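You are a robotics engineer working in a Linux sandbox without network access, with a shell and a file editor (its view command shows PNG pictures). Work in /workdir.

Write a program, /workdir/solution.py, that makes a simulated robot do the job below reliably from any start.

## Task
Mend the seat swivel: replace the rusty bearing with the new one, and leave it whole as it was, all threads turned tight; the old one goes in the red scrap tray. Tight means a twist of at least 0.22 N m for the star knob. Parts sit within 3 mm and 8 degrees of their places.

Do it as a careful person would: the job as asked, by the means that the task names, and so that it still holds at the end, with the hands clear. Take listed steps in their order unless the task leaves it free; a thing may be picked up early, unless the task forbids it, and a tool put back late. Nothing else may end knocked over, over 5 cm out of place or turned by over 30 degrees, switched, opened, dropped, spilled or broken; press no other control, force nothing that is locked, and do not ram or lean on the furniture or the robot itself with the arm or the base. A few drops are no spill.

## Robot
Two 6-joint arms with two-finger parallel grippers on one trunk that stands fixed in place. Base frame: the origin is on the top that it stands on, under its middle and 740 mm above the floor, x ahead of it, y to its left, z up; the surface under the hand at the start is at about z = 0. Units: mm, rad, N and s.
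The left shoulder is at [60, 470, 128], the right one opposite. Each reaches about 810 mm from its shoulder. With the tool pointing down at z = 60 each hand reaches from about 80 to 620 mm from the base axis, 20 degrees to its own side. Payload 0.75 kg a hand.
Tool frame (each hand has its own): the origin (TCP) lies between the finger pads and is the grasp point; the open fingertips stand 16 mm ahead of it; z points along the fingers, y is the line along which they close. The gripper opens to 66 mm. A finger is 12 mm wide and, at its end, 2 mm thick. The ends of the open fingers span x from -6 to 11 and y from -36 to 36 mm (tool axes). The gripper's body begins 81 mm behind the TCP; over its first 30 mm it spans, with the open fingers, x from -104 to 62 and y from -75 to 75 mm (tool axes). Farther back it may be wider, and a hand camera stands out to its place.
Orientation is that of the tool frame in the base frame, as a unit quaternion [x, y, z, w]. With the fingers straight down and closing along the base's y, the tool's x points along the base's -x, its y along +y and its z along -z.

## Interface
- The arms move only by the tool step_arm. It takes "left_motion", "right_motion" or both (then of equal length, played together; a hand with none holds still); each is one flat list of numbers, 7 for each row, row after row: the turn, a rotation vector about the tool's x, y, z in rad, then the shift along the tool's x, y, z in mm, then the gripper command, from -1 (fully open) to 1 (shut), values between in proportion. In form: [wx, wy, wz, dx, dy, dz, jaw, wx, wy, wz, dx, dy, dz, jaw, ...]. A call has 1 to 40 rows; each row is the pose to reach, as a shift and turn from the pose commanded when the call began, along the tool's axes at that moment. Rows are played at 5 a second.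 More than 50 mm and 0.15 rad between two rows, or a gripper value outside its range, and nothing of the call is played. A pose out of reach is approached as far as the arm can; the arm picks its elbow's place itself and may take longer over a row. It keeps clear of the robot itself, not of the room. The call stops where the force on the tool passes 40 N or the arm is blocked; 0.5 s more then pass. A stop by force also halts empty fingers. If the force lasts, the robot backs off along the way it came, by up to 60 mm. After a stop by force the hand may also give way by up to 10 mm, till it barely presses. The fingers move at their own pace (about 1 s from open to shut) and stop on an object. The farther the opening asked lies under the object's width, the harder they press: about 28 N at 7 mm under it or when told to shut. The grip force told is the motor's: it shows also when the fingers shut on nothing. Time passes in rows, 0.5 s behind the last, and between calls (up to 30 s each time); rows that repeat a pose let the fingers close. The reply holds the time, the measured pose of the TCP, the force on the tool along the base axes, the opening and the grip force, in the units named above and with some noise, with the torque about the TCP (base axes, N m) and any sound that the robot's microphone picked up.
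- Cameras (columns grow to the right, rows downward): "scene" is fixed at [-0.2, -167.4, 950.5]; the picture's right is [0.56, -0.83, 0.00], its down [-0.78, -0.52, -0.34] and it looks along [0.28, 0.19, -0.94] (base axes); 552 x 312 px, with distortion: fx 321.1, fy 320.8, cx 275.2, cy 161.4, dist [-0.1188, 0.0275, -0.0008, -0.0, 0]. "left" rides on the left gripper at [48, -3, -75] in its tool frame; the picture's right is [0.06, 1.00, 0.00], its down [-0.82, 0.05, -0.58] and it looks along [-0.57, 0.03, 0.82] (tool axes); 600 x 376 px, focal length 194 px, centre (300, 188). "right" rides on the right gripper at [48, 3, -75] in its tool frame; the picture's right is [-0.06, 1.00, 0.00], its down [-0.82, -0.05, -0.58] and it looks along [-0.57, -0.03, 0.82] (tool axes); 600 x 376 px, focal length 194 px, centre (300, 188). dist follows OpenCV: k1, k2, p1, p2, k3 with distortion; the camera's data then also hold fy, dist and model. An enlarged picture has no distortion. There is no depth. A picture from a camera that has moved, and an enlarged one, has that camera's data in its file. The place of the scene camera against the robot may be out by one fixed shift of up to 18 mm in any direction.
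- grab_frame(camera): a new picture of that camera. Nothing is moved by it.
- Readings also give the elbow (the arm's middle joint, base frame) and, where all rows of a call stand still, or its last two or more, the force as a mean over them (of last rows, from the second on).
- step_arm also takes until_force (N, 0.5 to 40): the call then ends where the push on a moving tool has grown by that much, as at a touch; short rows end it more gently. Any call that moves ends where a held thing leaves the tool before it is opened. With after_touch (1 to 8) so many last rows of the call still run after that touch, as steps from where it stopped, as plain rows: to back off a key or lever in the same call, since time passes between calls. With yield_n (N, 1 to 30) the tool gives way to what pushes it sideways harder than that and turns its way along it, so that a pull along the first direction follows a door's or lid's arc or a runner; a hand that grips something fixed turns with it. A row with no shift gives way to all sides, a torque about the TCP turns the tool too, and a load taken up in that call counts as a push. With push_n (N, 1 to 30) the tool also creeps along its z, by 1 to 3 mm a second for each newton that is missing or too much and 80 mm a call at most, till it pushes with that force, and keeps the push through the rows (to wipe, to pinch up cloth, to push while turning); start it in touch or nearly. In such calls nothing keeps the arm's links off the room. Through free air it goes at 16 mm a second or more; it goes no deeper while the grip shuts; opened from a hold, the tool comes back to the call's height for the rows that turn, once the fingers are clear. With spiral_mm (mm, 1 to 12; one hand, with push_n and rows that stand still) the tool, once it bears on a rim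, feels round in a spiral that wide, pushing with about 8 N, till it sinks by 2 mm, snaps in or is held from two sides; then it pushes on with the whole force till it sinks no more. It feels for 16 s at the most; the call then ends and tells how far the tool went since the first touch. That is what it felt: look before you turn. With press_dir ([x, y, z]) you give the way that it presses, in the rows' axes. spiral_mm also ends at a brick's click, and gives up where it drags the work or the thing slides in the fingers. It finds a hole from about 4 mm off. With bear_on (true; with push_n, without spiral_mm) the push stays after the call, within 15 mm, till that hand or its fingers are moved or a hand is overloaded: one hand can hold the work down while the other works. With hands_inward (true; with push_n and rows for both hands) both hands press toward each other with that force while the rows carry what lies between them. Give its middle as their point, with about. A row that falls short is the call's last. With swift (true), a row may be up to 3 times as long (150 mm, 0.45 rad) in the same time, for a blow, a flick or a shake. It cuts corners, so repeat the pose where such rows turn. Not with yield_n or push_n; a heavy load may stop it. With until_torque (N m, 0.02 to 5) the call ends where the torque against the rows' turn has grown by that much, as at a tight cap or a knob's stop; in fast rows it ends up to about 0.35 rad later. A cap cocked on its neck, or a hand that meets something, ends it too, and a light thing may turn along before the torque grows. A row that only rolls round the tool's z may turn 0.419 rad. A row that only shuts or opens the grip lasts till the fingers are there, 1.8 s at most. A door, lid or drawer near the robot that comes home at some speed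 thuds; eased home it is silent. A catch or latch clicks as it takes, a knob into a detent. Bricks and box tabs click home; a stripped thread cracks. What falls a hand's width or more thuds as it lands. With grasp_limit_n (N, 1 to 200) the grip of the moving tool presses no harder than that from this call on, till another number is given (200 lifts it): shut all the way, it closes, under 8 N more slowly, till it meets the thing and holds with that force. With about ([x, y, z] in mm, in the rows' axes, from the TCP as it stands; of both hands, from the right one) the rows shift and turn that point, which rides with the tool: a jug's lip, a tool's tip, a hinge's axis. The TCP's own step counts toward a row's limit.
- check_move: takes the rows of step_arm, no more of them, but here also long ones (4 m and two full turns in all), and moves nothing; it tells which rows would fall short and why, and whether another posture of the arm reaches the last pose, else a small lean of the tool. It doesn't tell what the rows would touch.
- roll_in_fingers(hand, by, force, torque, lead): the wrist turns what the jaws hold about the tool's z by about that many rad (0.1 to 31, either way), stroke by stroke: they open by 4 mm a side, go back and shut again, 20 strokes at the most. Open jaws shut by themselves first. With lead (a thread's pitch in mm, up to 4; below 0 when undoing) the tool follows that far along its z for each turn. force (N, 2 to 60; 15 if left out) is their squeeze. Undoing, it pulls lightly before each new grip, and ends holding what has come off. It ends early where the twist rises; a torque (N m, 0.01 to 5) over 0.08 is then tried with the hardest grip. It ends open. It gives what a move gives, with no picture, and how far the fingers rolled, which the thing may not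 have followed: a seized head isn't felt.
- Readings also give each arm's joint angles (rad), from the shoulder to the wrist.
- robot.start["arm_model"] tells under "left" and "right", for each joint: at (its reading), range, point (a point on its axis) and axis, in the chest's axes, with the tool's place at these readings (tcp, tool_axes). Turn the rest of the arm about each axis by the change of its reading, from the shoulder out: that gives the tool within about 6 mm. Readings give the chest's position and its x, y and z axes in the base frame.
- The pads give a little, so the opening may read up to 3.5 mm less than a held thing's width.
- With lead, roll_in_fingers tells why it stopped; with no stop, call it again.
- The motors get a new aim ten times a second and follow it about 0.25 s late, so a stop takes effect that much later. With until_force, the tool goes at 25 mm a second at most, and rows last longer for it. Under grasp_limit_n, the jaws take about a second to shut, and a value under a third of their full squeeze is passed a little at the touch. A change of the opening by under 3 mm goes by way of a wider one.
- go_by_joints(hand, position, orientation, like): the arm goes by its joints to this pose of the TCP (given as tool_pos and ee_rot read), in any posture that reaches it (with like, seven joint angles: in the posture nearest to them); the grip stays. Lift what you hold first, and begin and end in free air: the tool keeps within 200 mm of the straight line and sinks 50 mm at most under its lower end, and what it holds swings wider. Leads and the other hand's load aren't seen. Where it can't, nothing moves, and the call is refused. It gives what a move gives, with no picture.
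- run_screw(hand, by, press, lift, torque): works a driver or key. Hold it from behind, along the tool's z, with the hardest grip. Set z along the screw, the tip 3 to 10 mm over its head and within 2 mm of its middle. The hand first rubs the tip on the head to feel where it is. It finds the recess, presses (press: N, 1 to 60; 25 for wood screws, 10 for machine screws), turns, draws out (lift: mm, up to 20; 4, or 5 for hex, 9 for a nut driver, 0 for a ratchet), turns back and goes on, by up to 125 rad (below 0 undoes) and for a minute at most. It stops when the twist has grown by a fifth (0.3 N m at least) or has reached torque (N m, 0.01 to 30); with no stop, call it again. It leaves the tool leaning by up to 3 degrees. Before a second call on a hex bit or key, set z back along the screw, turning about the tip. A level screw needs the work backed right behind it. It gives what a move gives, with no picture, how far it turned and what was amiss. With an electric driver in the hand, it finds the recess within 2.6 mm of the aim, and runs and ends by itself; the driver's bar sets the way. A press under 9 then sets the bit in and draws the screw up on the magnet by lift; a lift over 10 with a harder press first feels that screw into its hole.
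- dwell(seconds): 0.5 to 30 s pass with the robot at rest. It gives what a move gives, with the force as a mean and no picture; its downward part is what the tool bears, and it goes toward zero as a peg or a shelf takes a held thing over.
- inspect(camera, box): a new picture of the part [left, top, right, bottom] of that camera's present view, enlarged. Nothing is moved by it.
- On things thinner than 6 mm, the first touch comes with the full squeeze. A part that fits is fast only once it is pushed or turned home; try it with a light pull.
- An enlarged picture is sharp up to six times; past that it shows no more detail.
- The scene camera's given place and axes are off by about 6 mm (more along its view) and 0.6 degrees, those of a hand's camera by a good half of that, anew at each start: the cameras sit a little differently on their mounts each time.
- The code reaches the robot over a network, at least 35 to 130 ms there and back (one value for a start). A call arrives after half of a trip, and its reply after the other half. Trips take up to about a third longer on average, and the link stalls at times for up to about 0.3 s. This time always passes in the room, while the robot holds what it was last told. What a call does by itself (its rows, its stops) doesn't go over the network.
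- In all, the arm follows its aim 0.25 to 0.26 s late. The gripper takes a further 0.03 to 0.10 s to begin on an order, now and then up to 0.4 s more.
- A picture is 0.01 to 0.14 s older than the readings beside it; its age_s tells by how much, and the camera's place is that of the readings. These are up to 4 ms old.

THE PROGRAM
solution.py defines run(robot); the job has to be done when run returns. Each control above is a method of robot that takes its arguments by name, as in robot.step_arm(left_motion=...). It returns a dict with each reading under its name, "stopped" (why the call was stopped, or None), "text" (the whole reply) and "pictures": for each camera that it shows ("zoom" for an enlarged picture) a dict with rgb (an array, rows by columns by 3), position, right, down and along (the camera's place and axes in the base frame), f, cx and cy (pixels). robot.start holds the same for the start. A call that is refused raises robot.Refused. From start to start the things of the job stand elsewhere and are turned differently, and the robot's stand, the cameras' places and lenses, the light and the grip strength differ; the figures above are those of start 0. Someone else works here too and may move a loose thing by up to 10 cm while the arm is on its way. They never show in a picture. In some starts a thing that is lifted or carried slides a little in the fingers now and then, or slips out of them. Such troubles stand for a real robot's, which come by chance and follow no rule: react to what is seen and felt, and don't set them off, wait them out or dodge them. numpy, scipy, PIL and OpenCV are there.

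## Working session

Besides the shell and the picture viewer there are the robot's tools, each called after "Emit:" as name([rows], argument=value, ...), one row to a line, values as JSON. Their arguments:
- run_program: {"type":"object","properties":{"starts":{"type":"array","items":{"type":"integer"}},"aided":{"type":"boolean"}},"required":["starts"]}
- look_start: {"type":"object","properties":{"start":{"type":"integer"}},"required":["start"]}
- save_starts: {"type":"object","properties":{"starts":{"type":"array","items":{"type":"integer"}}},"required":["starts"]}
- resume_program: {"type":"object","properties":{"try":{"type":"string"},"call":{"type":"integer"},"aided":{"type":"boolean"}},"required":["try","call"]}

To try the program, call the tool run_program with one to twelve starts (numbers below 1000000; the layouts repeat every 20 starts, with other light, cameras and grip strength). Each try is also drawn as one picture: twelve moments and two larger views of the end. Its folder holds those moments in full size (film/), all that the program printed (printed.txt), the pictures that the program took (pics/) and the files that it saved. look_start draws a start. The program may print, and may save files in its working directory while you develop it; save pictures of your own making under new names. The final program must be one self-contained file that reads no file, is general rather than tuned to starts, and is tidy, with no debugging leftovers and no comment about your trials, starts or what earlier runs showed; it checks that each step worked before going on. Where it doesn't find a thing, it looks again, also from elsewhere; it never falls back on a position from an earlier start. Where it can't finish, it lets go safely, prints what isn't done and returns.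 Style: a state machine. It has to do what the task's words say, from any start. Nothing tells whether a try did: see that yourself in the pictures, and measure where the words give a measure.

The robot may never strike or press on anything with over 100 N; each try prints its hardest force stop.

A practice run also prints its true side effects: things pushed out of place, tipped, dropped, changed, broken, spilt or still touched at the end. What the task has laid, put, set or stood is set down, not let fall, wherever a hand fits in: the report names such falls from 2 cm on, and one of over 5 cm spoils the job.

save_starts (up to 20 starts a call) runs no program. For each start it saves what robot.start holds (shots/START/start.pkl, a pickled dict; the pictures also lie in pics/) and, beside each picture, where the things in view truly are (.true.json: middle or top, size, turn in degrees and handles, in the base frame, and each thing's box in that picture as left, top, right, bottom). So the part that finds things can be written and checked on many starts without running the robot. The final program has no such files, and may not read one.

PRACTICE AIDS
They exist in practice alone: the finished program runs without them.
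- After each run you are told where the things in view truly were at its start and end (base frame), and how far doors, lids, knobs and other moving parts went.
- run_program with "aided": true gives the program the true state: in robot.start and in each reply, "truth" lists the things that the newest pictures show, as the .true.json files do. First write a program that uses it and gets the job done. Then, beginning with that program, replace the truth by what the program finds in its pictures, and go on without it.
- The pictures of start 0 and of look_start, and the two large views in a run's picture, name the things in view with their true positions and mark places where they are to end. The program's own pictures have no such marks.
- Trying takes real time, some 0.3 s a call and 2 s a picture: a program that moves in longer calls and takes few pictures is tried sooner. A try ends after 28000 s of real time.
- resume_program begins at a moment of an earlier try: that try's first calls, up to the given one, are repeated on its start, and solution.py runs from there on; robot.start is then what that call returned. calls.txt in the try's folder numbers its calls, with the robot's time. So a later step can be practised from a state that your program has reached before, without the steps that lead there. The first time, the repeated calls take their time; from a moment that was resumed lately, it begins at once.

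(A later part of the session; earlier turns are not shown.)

```bash
cd /workdir && ls -la . src dev runs && cat src/a_geom.py src/b_fit.py src/c_models.py
```

```text
.:
total 80
drwxr-xr-x  9 agent agent  4096 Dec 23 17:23 .
drwxr-xr-x 22 root  root   4096 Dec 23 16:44 ..
drwxr-xr-x  2 agent agent  4096 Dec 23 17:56 dev
drwxr-xr-x  2 agent agent  4096 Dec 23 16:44 pics
drwxr-xr-x  6 agent agent  4096 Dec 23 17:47 runs
drwxr-xr-x 22 agent agent  4096 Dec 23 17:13 shots
-rw-r--r--  1 agent agent 41873 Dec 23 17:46 solution.py
drwxr-xr-x  2 agent agent  4096 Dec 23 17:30 src
drwxr-xr-x  3 agent agent  4096 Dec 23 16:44 start0
drwxr-xr-x  4 agent agent  4096 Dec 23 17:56 v

dev:
total 54396
drwxr-xr-x 2 agent agent     4096 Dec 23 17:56 .
drwxr-xr-x 9 agent agent     4096 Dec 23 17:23 ..
-rw-r--r-- 1 agent agent      620 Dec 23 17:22 P1.pkl
-rw-r--r-- 1 agent agent      622 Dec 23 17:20 an1.py
-rw-r--r-- 1 agent agent     1506 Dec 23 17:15 base.py
-rw-r--r-- 1 agent agent     3349 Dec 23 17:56 bundle.py
-rw-r--r-- 1 agent agent     3179 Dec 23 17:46 dbg.py
-rw-r--r-- 1 agent agent     2387 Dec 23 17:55 dims1.py
-rw-r--r-- 1 agent agent     3184 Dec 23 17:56 dims2.py
-rw-r--r-- 1 agent agent     2537 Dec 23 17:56 dims3.py
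-rw-r--r-- 1 agent agent     1527 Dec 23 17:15 e1.py
-rw-r--r-- 1 agent agent     2051 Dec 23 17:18 e2.py
-rw-r--r-- 1 agent agent     5468 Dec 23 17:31 e3.py
-rw-r--r-- 1 agent agent     7235 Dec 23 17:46 e4.py
-rw-r--r-- 1 agent agent     2957 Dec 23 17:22 geo1.py
-rw-r--r-- 1 agent agent     2428 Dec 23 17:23 geo2.py
-rw-r--r-- 1 agent agent     1307 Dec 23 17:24 geo3.py
-rw-r--r-- 1 agent agent     3909 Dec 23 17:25 geo4.py
-rw-r--r-- 1 agent agent     1310 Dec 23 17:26 geo5.py
-rw-r--r-- 1 agent agent     2567 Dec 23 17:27 geo6.py
-rw-r--r-- 1 agent agent     1551 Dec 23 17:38 jt.py
-rw-r--r-- 1 agent agent     1386 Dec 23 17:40 jt2.py
-rw-r--r-- 1 agent agent     1783 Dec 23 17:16 kin.py
-rw-r--r-- 1 agent agent      392 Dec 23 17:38 lg.py
-rw-r--r-- 1 agent agent     1116 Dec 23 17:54 mkset.py
-rw-r--r-- 1 agent agent      480 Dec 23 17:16 mont.py
-rw-r--r-- 1 agent agent      411 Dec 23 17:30 replay.py
-rw-r--r-- 1 agent agent 55571700 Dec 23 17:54 set005.pkl
-rw-r--r-- 1 agent agent      527 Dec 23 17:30 t1.py
-rw-r--r-- 1 agent agent      804 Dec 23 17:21 vis0.py

runs:
total 24
drwxr-xr-x 6 agent agent 4096 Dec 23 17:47 .
drwxr-xr-x 9 agent agent 4096 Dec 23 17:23 ..
drwxr-xr-x 4 agent agent 4096 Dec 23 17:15 002_start0
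drwxr-xr-x 4 agent agent 4096 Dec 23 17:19 003_start0
drwxr-xr-x 4 agent agent 4096 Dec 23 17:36 004_start0
drwxr-xr-x 4 agent agent 4096 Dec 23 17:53 005_start0

src:
total 48
drwxr-xr-x 2 agent agent  4096 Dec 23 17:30 .
drwxr-xr-x 9 agent agent  4096 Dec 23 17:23 ..
-rw-r--r-- 1 agent agent  2168 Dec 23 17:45 a_geom.py
-rw-r--r-- 1 agent agent 11743 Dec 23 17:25 b_fit.py
-rw-r--r-- 1 agent agent  1673 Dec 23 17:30 c_models.py
-rw-r--r-- 1 agent agent 14116 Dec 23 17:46 d_arm.py
-rw-r--r-- 1 agent agent  1759 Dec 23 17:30 e_see.py
import itertools

import cv2
import numpy as np
from scipy.linalg import block_diag
from scipy.spatial.transform import Rotation

# ---------------------------------------------------------------- geometry

DOWN = np.diag([-1.0, 1.0, -1.0])
UP = np.array([0.0, 0.0, 1.0])


def rot(vector):
    return Rotation.from_rotvec(vector).as_matrix()


def rotvec(matrix):
    return Rotation.from_matrix(matrix[:3, :3]).as_rotvec()


def rot_z(angle):
    return rot([0.0, 0.0, angle])


def pose(rotation=None, place=(0.0, 0.0, 0.0)):
    out = np.eye(4)
    if rotation is not None:
        out[:3, :3] = rotation
    out[:3, 3] = place
    return out


def shift(x=0.0, y=0.0, z=0.0):
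    return pose(None, (x, y, z))


def inv(frame):
    return pose(frame[:3, :3].T, -frame[:3, :3].T @ frame[:3, 3])


def apply(frame, points):
    return np.asarray(points, float) @ frame[:3, :3].T + frame[:3, 3]


def unit(vector):
    return vector / np.maximum(np.linalg.norm(vector, axis=-1, keepdims=True), 1e-9)


def wrap(angle, period=2 * np.pi):
    return (angle + period / 2) % period - period / 2


def yaw_of(frame):
    return np.arctan2(frame[1, 0], frame[0, 0])


def ring(radius, z, count=48, centre=(0.0, 0.0)):
    turn = np.arange(count) * 2 * np.pi / count
    return np.c_[centre[0] + radius * np.cos(turn), centre[1] + radius * np.sin(turn), np.full(count, float(z))]


def drum(radius, low, high):
    return np.r_[ring(radius, low), ring(radius, high)]


def block(xs, ys, zs, round_off=0.0):
    """Points whose convex hull is a box with rounded edges."""
    inset = np.array([round_off, -round_off])
    corners = np.array([[x, y, z] for x in xs + inset for y in ys + inset for z in zs + inset])
    if not round_off:
        return corners
    steps = (-1.0, -0.414, 0.0, 0.414, 1.0)
    ways = unit(np.array([[x, y, z] for x in steps for y in steps for z in steps if max(abs(x), abs(y), abs(z)) == 1]))
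    middle = corners.mean(0)
    return np.concatenate([c + round_off * ways[(ways * (c - middle) >= 0).all(1)] for c in corners])


def star(points, count, first=0.0):
    return [points @ rot_z(first + 2 * np.pi * k / count).T for k in range(count)]


# ---------------------------------------------------------------- pictures and edge fitting

class Picture:
    """A hand camera's picture, with the camera's pose as the arm reads it."""

    def __init__(self, data):
        self.rgb = cv2.GaussianBlur(np.asarray(data["rgb"], np.float32), (0, 0), 0.7)
        self.height, self.width = self.rgb.shape[:2]
        self.f = float(data["f"])
        self.centre = np.array([data["cx"], data["cy"]], float) - 0.5
        axes = np.array([data["right"], data["down"], data["along"]], float).T
        self.read = pose(Rotation.from_matrix(axes).as_matrix(), data["position"])
        self.white = np.ones(3, np.float32)

    def project(self, points):
        return self.centre + self.f * points[..., :2] / np.maximum(points[..., 2:], 5.0)

    def rays(self, pixels):
        flat = (np.asarray(pixels, float) - self.centre) / self.f
        return np.concatenate([flat, np.ones(flat.shape[:-1] + (1,))], -1)

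    def sample(self, pixels, image=None):
        pixels = np.asarray(pixels, np.float32)
        return cv2.remap(self.rgb if image is None else image, pixels[..., 0], pixels[..., 1],
                         cv2.INTER_LINEAR, borderMode=cv2.BORDER_REPLICATE)

    def inside(self, pixels, margin=3):
        return ((pixels >= margin) & (pixels < [self.width - margin, self.height - margin])).all(-1)

    def mask(self, bodies, grow=0):
        """Pixels that convex bodies, given in the camera's frame, cover."""
        out = np.zeros((self.height, self.width), np.uint8)
        for body in bodies:
            if body[:, 2].max() > 5.0:
                flat = np.clip(self.project(body), -8000, 8000)
                cv2.fillConvexPoly(out, cv2.convexHull(np.round(flat).astype(np.int32)), 1)
        if grow >= 1:
            out = (cv2.distanceTransform(1 - out, cv2.DIST_L2, 3) <= grow).astype(np.uint8)
        return out

    def covered(self, pixels, mask):
        cols = np.clip(np.round(pixels[..., 0]).astype(int), 0, self.width - 1)
        rows = np.clip(np.round(pixels[..., 1]).astype(int), 0, self.height - 1)
        return mask[rows, cols] > 0


class Edge:
    """An outline of a model: the silhouette of a convex body, or a rim (a closed line that is seen whole).

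    Going outward across it the colour `channel` falls (with no channel, the colour merely changes) by about
    `contrast` or more. It is not looked for where one of the bodies `hidden_by` lies in the same line of sight.
    """

    def __init__(self, points, channel=None, contrast=6.0, hidden_by=(), within=None, side=0, where=None, pure=False):
        self.points, self.channel, self.contrast = points, channel, contrast
        self.hidden_by, self.within, self.side, self.where, self.pure = hidden_by, within, side, where, pure

    def trace(self, picture, frame, spacing):
        """Points along the outline in the camera's frame, and their outward normals in the picture."""
        points = apply(frame, self.points)
        if points[:, 2].min() < 10.0:
            return np.zeros((0, 3)), np.zeros((0, 2))
        flat = picture.project(points)
        order = cv2.convexHull(flat.astype(np.float32), returnPoints=False)[:, 0]
        order = np.r_[order, order[0]]
        runs = np.diff(flat[order], axis=0)
        length = np.r_[0.0, np.cumsum(np.linalg.norm(runs, axis=1) + 1e-6)]
        count = int(np.clip(length[-1] / spacing, 16, 600))
        at = (np.arange(count) + 0.5) * length[-1] / count
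        k = np.searchsorted(length, at) - 1
        share = ((at - length[k]) / (length[k + 1] - length[k]))[:, None]
        traced = points[order[k]] * (1 - share) + points[order[k + 1]] * share
        normals = unit(np.c_[runs[k, 1], -runs[k, 0]])
        pixels = picture.project(traced)
        normals *= np.sign(((pixels - flat.mean(0)) * normals).sum(1))[:, None]
        keep = picture.inside(pixels)
        if len(self.hidden_by):
            hiding = picture.mask([apply(frame, body) for body in self.hidden_by])
            keep &= ~picture.covered(pixels + 2.5 * normals, hiding)
        if self.within is not None:
            keep &= picture.covered(pixels + 4 * normals, picture.mask([apply(frame, self.within)]))
        if self.where is not None:
            keep &= self.where(apply(inv(frame), traced))
        if self.side:
            upward = picture.project(traced + frame[:3, 2]) - pixels
            keep &= self.side * (unit(upward) * normals).sum(1) > 0.1
        return traced[keep], normals[keep]

    def response(self, picture, pixels, normals, reach):
        """How strong an edge lies at each whole pixel step along the normals, in units of the contrast."""
        steps = np.arange(-reach - 3, reach + 4)
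        line = pixels[:, None] + steps[None, :, None] * normals[:, None]
        across = 1.5 * np.c_[-normals[:, 1], normals[:, 0]][:, None]
        colour = sum(picture.sample(line + k * across) for k in (-1, 0, 1)) / 3 * picture.white
        fall = colour[:, 2:-4] - colour[:, 4:-2]
        if self.channel is None:
            strength = np.linalg.norm(fall, axis=2) / np.sqrt(3)
        else:
            strength = np.maximum(fall @ np.asarray(self.channel, np.float32), 0.0)
        allowed = picture.inside(line[:, 3:-3], 2)
        if self.pure:
            level = colour @ np.asarray(self.channel, np.float32)
            allowed &= level[:, 6:] < 0.3 * level[:, :-6]
        return strength / self.contrast, allowed


class Fit:
    """A fitted pose: how much of the outline was found, and the covariance of its turn and shift."""

    def __init__(self, frame, found=0, sought=0, covariance=None, marks=()):
        self.frame, self.found, self.sought, self.marks = frame, found, sought, marks
        self.share = found / max(sought, 1)
        self.covariance = np.eye(6) * 1e6 if covariance is None else covariance


def nudge(frame, step):
    """The frame after a turn about its own origin and a shift, both along its own axes."""
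    return frame @ pose(rot(step[:3]), step[3:])


def edge_peaks(picture, edges, frame, blind, reach, spacing):
    """For points along the outlines: how they move with the pose, and the likeliest edges near each."""
    rows = []
    for edge in edges:
        points, normals = edge.trace(picture, frame, spacing)
        pixels = picture.project(points)
        if blind is not None:
            seen = ~picture.covered(pixels, blind)
            points, normals, pixels = points[seen], normals[seen], pixels[seen]
        if not len(points):
            continue
        strength, allowed = edge.response(picture, pixels, normals, reach)
        before, here, after = strength[:, :-2], strength[:, 1:-1], strength[:, 2:]
        peak = (here > before) & (here >= after) & (here > 0.4) & allowed[:, 1:-1]
        offset = np.arange(-reach + 1, reach) + 0.5 * (after - before) / np.maximum(2 * here - before - after, 1e-6)
        worth = np.where(peak, here / (here + 1.0), 0.0)
        if blind is not None:
            worth *= ~picture.covered(pixels[:, None] + np.where(peak, offset, 0.0)[..., None] * normals[:, None], blind)
        pull = np.c_[normals, -(normals * points[:, :2]).sum(1) / points[:, 2]] * (picture.f / points[:, 2:])
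        pull = pull @ frame[:3, :3]
        rows.append((np.c_[np.cross(apply(inv(frame), points), pull), pull], np.where(peak, offset, 0.0), worth, pixels))
    return [np.concatenate(column) for column in zip(*rows)] if rows else None


def fit_pose(picture, edges, guess, doubt, blind=None, reach=12, spacing=5.0, start=None):
    """Pull a model's outlines onto the picture's edges.

    `guess` is the model's pose in the camera's frame and `doubt` how far off it may be: three turns (rad) and three
    shifts (mm) along its own axes. The search begins `reach` pixels wide and narrows down.
    """
    frame = guess if start is None else start
    belief = np.diag(1.0 / np.square(doubt))
    width = float(reach)
    for last in (False,) * 4 + (True,):
        peaks = edge_peaks(picture, edges, frame, blind, int(max(width, 4)) + 2, spacing)
        if peaks is None:
            return Fit(frame)
        slopes, offsets, worth, pixels = peaks
        strayed = np.r_[rotvec(inv(guess) @ frame), (inv(guess) @ frame)[:3, 3]]
        step = np.zeros(6)
        for _ in range(4):
            sigma = max(width / 2, 0.9)
            miss = offsets - (slopes @ step)[:, None]
            liking = worth ** 3 * np.exp(-0.5 * (miss / sigma) ** 2)
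            best = np.arange(len(miss)), liking.argmax(1)
            weight = liking[best] / (liking[best] + 0.05) / (1 + (miss[best] / sigma) ** 2) / (3 * sigma ** 2)
            normal = slopes.T @ (slopes * weight[:, None]) + belief
            step = np.linalg.solve(normal, slopes.T @ (weight * offsets[best]) - belief @ strayed)
            width *= (1.8 / max(reach, 1.8)) ** (1 / 13)
        frame = nudge(frame, step)
        if last:
            hit = (np.abs(miss[best]) < 1.3) & (worth[best] > 0)
            return Fit(frame, int(hit.sum()), len(hit), np.linalg.inv(normal), (pixels, hit, miss[best]))


def grid(*spans):
    """All steps (three turns, three shifts) made of the given values; a number stands for itself alone."""
    return np.stack(np.meshgrid(*[np.atleast_1d(span) for span in spans], indexing="ij"), -1).reshape(-1, 6).astype(float)


def span(extent, step):
    return np.linspace(-extent, extent, 2 * int(np.ceil(extent / step)) + 1)


def search(picture, edges, guess, steps, blind=None, blur=2.0, keep=3):
    """The few poses, out of the guess nudged by each step, whose outlines agree best with the picture."""
    soft = cv2.GaussianBlur(picture.rgb, (0, 0), blur / 2) * picture.white
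    turns = guess[:3, :3] @ Rotation.from_rotvec(steps[:, :3]).as_matrix()
    places = apply(guess, steps[:, 3:])
    score = np.zeros(len(steps))
    for edge in edges:
        points, normals = edge.trace(picture, guess, 3.0 * blur)
        if not len(points):
            continue
        local = apply(inv(guess), points).astype(np.float32)
        image = soft if edge.channel is None else soft @ np.asarray(edge.channel, np.float32)
        for k in range(0, len(steps), 4000):
            some = slice(k, k + 4000)
            pixels = picture.project(local @ turns[some].transpose(0, 2, 1) + places[some, None])
            fall = picture.sample(pixels - blur * normals, image) - picture.sample(pixels + blur * normals, image)
            strength = (np.linalg.norm(fall, axis=2) / np.sqrt(3) if edge.channel is None else fall) / edge.contrast
            worth = strength / (np.abs(strength) + 2.0)
            unseen = ~picture.inside(pixels) if blind is None else ~picture.inside(pixels) | picture.covered(pixels, blind)
            score[some] += np.where(unseen, 0.15, worth).sum(1)
    corners = apply(guess, np.concatenate([edge.points[::max(1, len(edge.points) // 8)] for edge in edges]))
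    chosen, outlines = [], []
    for k in np.argsort(-score)[:60]:
        frame = nudge(guess, steps[k])
        outline = picture.project(apply(frame @ inv(guess), corners))
        if all(np.abs(outline - other).max() > 3 * blur for other in outlines):
            chosen.append(frame)
            outlines.append(outline)
        if len(chosen) == keep:
            break
    return chosen


def locate(picture, edges, guess, doubt, steps, blind=None, blur=2.0, keep=3, spacing=4.0):
    """Search coarsely, refine the best few poses and return the one with the most outline found."""
    fits = [fit_pose(picture, edges, guess, doubt, blind, int(2 * blur + 2), spacing, start)
            for start in search(picture, edges, guess, steps, blind, blur, keep)]
    return max(fits, key=lambda fit: fit.found - 0.3 * (fit.sought - fit.found))


# ---------------------------------------------------------------- shapes of the things (mm, origin under their axis)

GREENER = np.array([-0.7, 1.0, -0.3])
DARKER = np.full(3, -1 / 3)
FINGER_TIP = 16.0
POST_TOP = 121.0
SHANK_TOP = 101.0

PLATE = block([-60, 60], [-75, 75], [2.3, 19], 2.8)
PLATE_TOP = block([-58, 58], [-73, 73], [18.9, 19])
FOOT = block([-44.9, 44.9], [-44.9, 44.9], [19, 25], 2.9)
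PEDESTAL = drum(22.4, 25, 56)
SHANK = drum(7, 56, SHANK_TOP)
STUD = drum(4, SHANK_TOP, POST_TOP)
RIBS = star(np.array([[x, y, z] for x, z in ((20, 25), (43, 25), (20, 50)) for y in (-3, 3)], float), 4)
BOLTS = star(drum(6, 25, 31) + [34, 34, 0], 4)


def finger_bodies(opening):
    one = np.array([[8.9, 0, 16], [-0.8, 0, 16], [8.9, 2, 16], [-0.8, 2, 16],
                    [19.4, 5.7, -40], [-21.2, 5.7, -40], [19.4, 29.5, -40], [-21.2, 29.5, -40]]) + [0, opening / 2, 0]
    return [one, one * [1, -1, 1]]


def finger_roots(opening):
    one = block([-24, 17], [6, 75], [-56, -22]) + [0, opening / 2, 0]
    return [one, one * [1, -1, 1]]


def finger_edges(opening):
    return [Edge(body, DARKER, 8, where=lambda points: points[:, 2] > -12) for body in finger_bodies(opening)]


def stand_edges(stack):
    """The outlines of the stand, less what the bodies in `stack` hide."""
    above = [PEDESTAL, SHANK, STUD] + RIBS + BOLTS + stack
    return [Edge(PLATE, GREENER, 5, above + [FOOT], pure=True),
            Edge(FOOT, -GREENER, 5, above, within=PLATE_TOP)]


SPIDER_ARMS = star(block([10, 85], [-11, 11], [2, 12]), 4, np.pi / 4)
SPIDER_HUB = drum(20, 0, 28)
KNOB_LOBES = star(block([0, 20.5], [-5.1, 5.1], [12.2, 23.6], 2.5), 5)
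KNOB_NECK = drum(9, 0, 14)
```

```bash
cd /workdir && cat src/d_arm.py src/e_see.py
```

```text
# ---------------------------------------------------------------- the arms

class Trouble(Exception):
    """A step did not work out."""


class Chain:
    """The kinematics of one arm, in the base frame."""

    def __init__(self, model, chest):
        self.used = [k for k, axis in enumerate(model["axis"]) if np.linalg.norm(axis) > 0.5]
        self.zero = np.array(model["at"], float)[self.used]
        self.limits = np.array(model["range"], float)[self.used]
        self.points = np.array(model["point"], float)[self.used] + chest
        self.axes = unit(np.array(model["axis"], float)[self.used])
        self.tool = pose(Rotation.from_matrix(np.array(model["tool_axes"]).T).as_matrix(), np.add(model["tcp"], chest))
        self.shoulder = self.points[1]
        self.bones = np.linalg.norm(self.points[2] - self.points[1]) + np.linalg.norm(self.points[4] - self.points[2])
        self.hand = np.linalg.norm(self.tool[:3, 3] - self.points[4])

    def forward(self, joints):
        """The tool's pose, how each joint turns and shifts it, and where the joints are."""
        frame, axes, points = np.eye(4), [], []
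        for axis, point, turn in zip(self.axes, self.points, Rotation.from_rotvec(
                self.axes * (joints - self.zero)[:, None]).as_matrix()):
            axes.append(frame[:3, :3] @ axis)
            points.append(apply(frame, point))
            frame = frame @ pose(turn, point - turn @ point)
        tool = frame @ self.tool
        axes, points = np.array(axes), np.array(points)
        return tool, np.c_[axes, np.cross(axes, tool[:3, 3] - points)].T, points

    def inverse(self, target, joints):
        """Joint angles for a pose, found from the given ones, and how far (mm) they fall short of it."""
        scale = np.repeat([200.0, 1.0], 3)
        for _ in range(40):
            tool, slopes, _ = self.forward(joints)
            miss = difference(target, tool) * scale
            if np.linalg.norm(miss) < 0.01:
                break
            slopes = slopes * scale[:, None]
            step = np.linalg.solve(slopes.T @ slopes + 10.0 * np.eye(6), slopes.T @ miss)
            joints = joints + step * min(1.0, 0.4 / np.abs(step).max())
            joints = np.clip(joints, self.limits[:, 0] + 0.05, self.limits[:, 1] - 0.05)
            joints[2] = max(joints[2], 0.3)
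        return joints, np.linalg.norm(miss)

    def slack(self, target):
        """How much farther (mm) the arm could stretch than it must for this pose."""
        return self.bones - np.linalg.norm(target[:3, 3] - self.hand * target[:3, 2] - self.shoulder)


def difference(frame, other):
    """The turn and shift, along the base's axes, that take `other` to `frame`."""
    return np.r_[rotvec(frame[:3, :3] @ other[:3, :3].T), frame[:3, 3] - other[:3, 3]]


def displaced(frame, step):
    return pose(rot(step[:3]) @ frame[:3, :3], frame[:3, 3] + step[3:])


class ReadingError:
    """How far the tool truly is from where the motors tell, learnt from sightings of the stand.

    It is a Gaussian process: joint offsets and sag explain the bulk, a part that fades with distance the rest.
    The stand may slide a little whenever it is handled, so each such time begins a new epoch.
    """

    def __init__(self, chain):
        self.chain = chain
        self.epoch = 0.0
        self.sightings, self.errors, self.noises = [], [], []
        self.weights = None

    def describe(self, joints, load):
        tool, slopes, points = self.chain.forward(joints)
        levers = np.cross(tool[:3, 3] - points, UP)
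        sag = slopes * (slopes[:3].T * levers).sum(1) / 500.0
        swivel = np.r_[UP, np.cross(UP, tool[:3, 3] - [350.0, 0.0, 0.0])]
        slide = np.c_[swivel * 0.01, np.eye(6)[:, 3:5]]
        mount = block_diag(tool[:3, :3] * 0.005, tool[:3, :3] * 0.3)
        causes = np.c_[slopes * [0.02, 0.02, 0.03, 0.05, 0.05, 0.05], sag * 0.015, sag * 0.02 * load, mount,
                       swivel * 0.04, np.eye(6)[:, 3:] * 12.0]
        return causes, slide, np.r_[tool[:3, 3] / 120.0, tool[:3, :3].ravel() / 1.2], self.epoch

    @staticmethod
    def kernel(these, those):
        (causes, slides, places, epochs), (causes2, slides2, places2, epochs2) = zip(*these), zip(*those)
        gap = np.square(np.array(places)[:, None] - np.array(places2)[None]).sum(2)
        rest = np.kron(np.exp(-0.5 * gap), np.diag(np.repeat([0.004, 1.2], 3) ** 2))
        drift = np.kron(np.minimum.outer(epochs, epochs2), np.ones((6, 6)))
        return np.concatenate(causes) @ np.concatenate(causes2).T + rest + drift * (
            np.concatenate(slides) @ np.concatenate(slides2).T)

    def learn(self, joints, load, error, noise):
        self.sightings.append(self.describe(joints, load))
        self.errors.append(error)
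        self.noises.append(noise + np.diag(np.repeat([0.0008, 0.15], 3) ** 2))
        gram = self.kernel(self.sightings, self.sightings) + block_diag(*self.noises)
        self.weights = np.linalg.solve(gram, np.concatenate(self.errors))

    def predict(self, joints, load):
        if self.weights is None:
            return np.zeros(6)
        return self.kernel([self.describe(joints, load)], self.sightings) @ self.weights


class Arm:
    """One arm with its gripper and camera. Poses given to it and told by it are true ones, not readings."""

    # Friction lets each joint rest this far (rad) to either side of its command, and makes a small step this uncertain.
    PLAY = np.array([0.003, 0.015, 0.009, 0.0035, 0.0035, 0.003])
    JUMP = np.array([0.0006, 0.005, 0.003, 0.0012, 0.0012, 0.0015])
    SUBSETS = [np.flatnonzero(chosen) for chosen in itertools.product((0, 1), repeat=6)][1:]

    def __init__(self, robot, side):
        self.robot, self.side = robot, side
        self.chain = Chain(robot.start["arm_model"][side], np.array(robot.start["chest position"], float))
        self.error = ReadingError(self.chain)
        self.note(robot.start)
        self.resume()
        self.jaw = -1.0
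        self.load = 0.0
        self.view = Picture(robot.start["pictures"][side])
        self.told_mount = inv(self.read) @ self.view.read
        self.mount = self.told_mount
        self.white = table_white(self.view)

    def note(self, reply):
        side = self.side
        self.read = pose(Rotation.from_quat(reply[side + "_ee_rot"]).as_matrix(), reply[side + "_tool_pos"])
        self.joints = np.array(reply[side + "_joint angles"], float)[self.chain.used]
        self.force = np.array(reply[side + "_contact_force"], float)
        self.torque = np.array(reply[side + "_wrist_torque"], float)
        self.opening = float(reply[side + "_grip_width"])
        self.grip = float(reply[side + "_gripper_force"])

    def resume(self):
        """Take the measured pose as the commanded one, as the robot does after a stop."""
        self.command = self.read
        self.aim = self.chain.inverse(self.command, self.joints)[0]
        self.lag = np.zeros(6)

    @property
    def tool(self):
        return displaced(self.read, self.error.predict(self.joints, self.load))

    def reading_for(self, target):
        """What the motors will tell when the tool is truly at the target."""
        reading, joints = displaced(target, -self.error.predict(self.joints, self.load)), self.joints
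        for _ in range(2):
            joints, _ = self.chain.inverse(reading, joints)
            reading = displaced(target, -self.error.predict(joints, self.load))
        return reading

    def play(self, commands, **options):
        """Play poses as rows. The reply tells whether something stopped them."""
        rows = []
        for command in commands:
            relative = inv(self.command) @ command
            rows += [*rotvec(relative), *relative[:3, 3], self.jaw]
            aim = self.chain.inverse(command, self.aim)[0]
            self.lag, self.aim = np.clip(self.lag + aim - self.aim, -self.PLAY, self.PLAY), aim
        reply = self.robot.step_arm(**{self.side + "_motion": [float(value) for value in rows]}, **options)
        self.note(reply)
        self.command = commands[-1]
        if reply["stopped"] or "out of reach" in reply["text"] or "push_n" in options:
            self.resume()
        return reply

    def glide(self, command, pace=30.0, **options):
        """Send the command along a straight line, easing in and out."""
        origin, way = self.command, difference(command, self.command)
        count = max(np.linalg.norm(way[3:]) / pace, np.linalg.norm(way[:3]) / 0.125)
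        if count <= 2:
            shares = np.arange(1, max(int(np.ceil(count)), 1) + 1)
        else:
            shares = np.cumsum(np.r_[0.5, np.ones(int(np.ceil(count)) - 1), 0.5])
        commands = [displaced(origin, way * share / shares[-1]) for share in shares] + [command]
        for first in range(0, len(commands), 20):
            reply = self.play(commands[first:first + 20], **options)
            if reply["stopped"]:
                break
        return reply

    def go(self, target, pace=30.0, **options):
        return self.glide(self.reading_for(target), pace, **options)

    def turn_joints(self, step, pace=12.0):
        """Change the joints' commands by this step, and note how much of it friction has swallowed."""
        lag, joints = self.lag, self.joints
        way = difference(self.chain.forward(self.aim + step)[0], self.chain.forward(self.aim)[0])
        reply = self.glide(displaced(self.command, way), pace)
        if not reply["stopped"]:
            self.lag = np.clip(lag + step - (self.joints - joints), -self.PLAY, self.PLAY)
        return reply

    def correction(self, miss, tolerance):
        """The joint step that best makes up a miss, sparing the joints whose friction would do more harm than good."""
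        slopes = self.chain.forward(self.joints)[1] / tolerance[:, None]
        miss = miss / tolerance
        harm = np.square(slopes * self.JUMP).sum(0)
        best, least = np.zeros(6), miss @ miss
        for some in self.SUBSETS:
            step = np.linalg.lstsq(slopes[:, some], miss, rcond=None)[0]
            cost = np.square(miss - slopes[:, some] @ step).sum() + harm[some].sum()
            if cost < least:
                best, least = np.zeros(6), cost
                best[some] = step
        return best

    def settle(self, target, across=0.5, height=1.5, tilt=0.012, tries=8):
        """Correct in small steps until the tool is at the target in spite of the joints' friction."""
        tolerance = np.array([tilt, tilt, tilt, across, across, height])
        stuck = np.zeros(6)
        for _ in range(tries):
            miss = difference(target, self.tool)
            step = self.correction(miss, tolerance)
            if (np.abs(miss) < tolerance).all() or not step.any():
                break
            way, joints = np.sign(step), self.joints
            kick = np.where(step != 0, way * self.PLAY * (1 + 0.3 * (stuck == way)) - self.lag, 0.0)
            if self.turn_joints(step + kick)["stopped"]:
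                break
            stuck = np.where((self.joints - joints) * way < 0.3 * np.abs(step), way, 0.0)
            SERVO(self, target, step, kick, joints)
        return (np.abs(difference(target, self.tool)) < 2 * tolerance).all()

    def roll(self, angle, step=0.4, sink=0.0, **options):
        """Turn the wrist about the tool's axis, sinking along it on the way."""
        count = max(int(np.ceil(abs(angle) / step)), 1)
        origin = self.command
        commands = [origin @ pose(rot_z(angle * share), (0, 0, sink * share)) for share in np.arange(1, count + 1) / count]
        most = min(int(2.9 / step), 40)
        for first in range(0, count, most):
            reply = self.play(commands[first:first + most], **options)
            if reply["stopped"]:
                break
        return reply

    def set_jaw(self, opening, **options):
        self.jaw = float(np.clip(1.0 - opening / 33.0, -1.0, 1.0))
        return self.play([self.command] * 2, **options)

    def look(self, points=None, margin=12):
        """A picture, enlarged around the given points if there are any. It knows the camera's true pose."""
        if points is None:
            data = self.robot.grab_frame(camera=self.side)["pictures"][self.side]
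        else:
            pixels = self.view.project(apply(inv(self.tool @ self.mount), points))
            size = np.array([self.view.width, self.view.height], float)
            low, high = np.clip(pixels.min(0) - margin, 0, size), np.clip(pixels.max(0) + margin, 0, size)
            half = size / 2 * np.clip(((high - low) / size).max(), 0.2, 1.0)
            middle = np.clip((low + high) / 2, half, size - half)
            box = [int(round(value)) for value in (*(middle - half), *(middle + half))]
            data = self.robot.inspect(camera=self.side, box=box)["pictures"]["zoom"]
        return self.adopt(Picture(data))

    def adopt(self, picture):
        picture.white = self.white
        picture.camera = self.tool @ self.mount
        picture.hand = [apply(inv(self.mount), body) for body in finger_bodies(self.opening) + finger_roots(self.opening)]
        return picture

    def calibrate(self):
        """Find how the camera sits on the hand, from where it sees the open fingertips."""
        tips = np.concatenate(finger_bodies(self.opening))
        picture = self.look(apply(self.tool, tips[tips[:, 2] > 0]), 40)
        steps = grid(0, 0, 0, span(13, 1), span(11, 1), span(14, 2))
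        fit = locate(picture, finger_edges(self.opening), inv(self.told_mount), [0.003] * 3 + [8] * 3, steps,
                     blur=3.5, spacing=3)
        if fit.share > 0.7:
            self.mount = inv(fit.frame)
        return fit.share > 0.7


def table_white(picture):
    """Gains that make the table, which fills most of the upper part of the picture, a neutral light grey."""
    colours = picture.rgb[:picture.height // 3:2, picture.width // 5:-picture.width // 5:2].reshape(-1, 3)
    light = colours[(colours.min(1) > np.percentile(colours.min(1), 35))]
    return (180.0 / np.median(light, axis=0)).astype(np.float32)


# ---------------------------------------------------------------- finding things

def blobs(mask, least):
    count, labels, stats, centres = cv2.connectedComponentsWithStats(mask.astype(np.uint8))
    return [(centres[k], labels == k) for k in np.argsort(-stats[:, 4]) if k and stats[k, 4] >= least]


def on_plane(picture, pixels, z):
    """Where the rays through the pixels meet the level plane at that height."""
    rays = picture.rays(pixels) @ picture.camera[:3, :3].T
    eye = picture.camera[:3, 3]
    return eye + rays * (z - eye[2]) / np.minimum(rays[..., 2:], -0.05)


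def find_stand(picture):
    """The stand's pose in the camera's frame, searched for in the whole picture."""
    green = cv2.GaussianBlur((picture.rgb * picture.white) @ GREENER.astype(np.float32), (0, 0), 1) > 9
    joined = cv2.morphologyEx(green.astype(np.uint8), cv2.MORPH_CLOSE, np.ones((25, 25), np.uint8))
    blind = picture.mask(picture.hand, 4)
    edges = stand_edges([drum(26, 56, 133)])
    best = Fit(np.eye(4))
    for _, region in blobs(joined, 200)[:5]:
        spots = on_plane(picture, np.argwhere(region & green)[:, ::-1], 15.0)
        middle = (np.percentile(spots, 2, axis=0) + np.percentile(spots, 98, axis=0)) / 2
        if not (150 < middle[0] < 520 and abs(middle[1]) < 330):
            continue
        for yaw in np.arange(-6, 6) * np.pi / 12:
            guess = inv(picture.camera) @ pose(rot_z(yaw), (middle[0], middle[1], 0.0))
            steps = grid(0, 0, [-0.09, 0, 0.09], span(36, 4), span(36, 4), [-15, 0, 15])
            fit = locate(picture, edges, guess, [0.06, 0.06, 0.3, 60, 60, 25], steps, blind, 2.5, keep=1, spacing=3)
            if fit.found > best.found and fit.share > 0.45:
                best = fit
    return best
```

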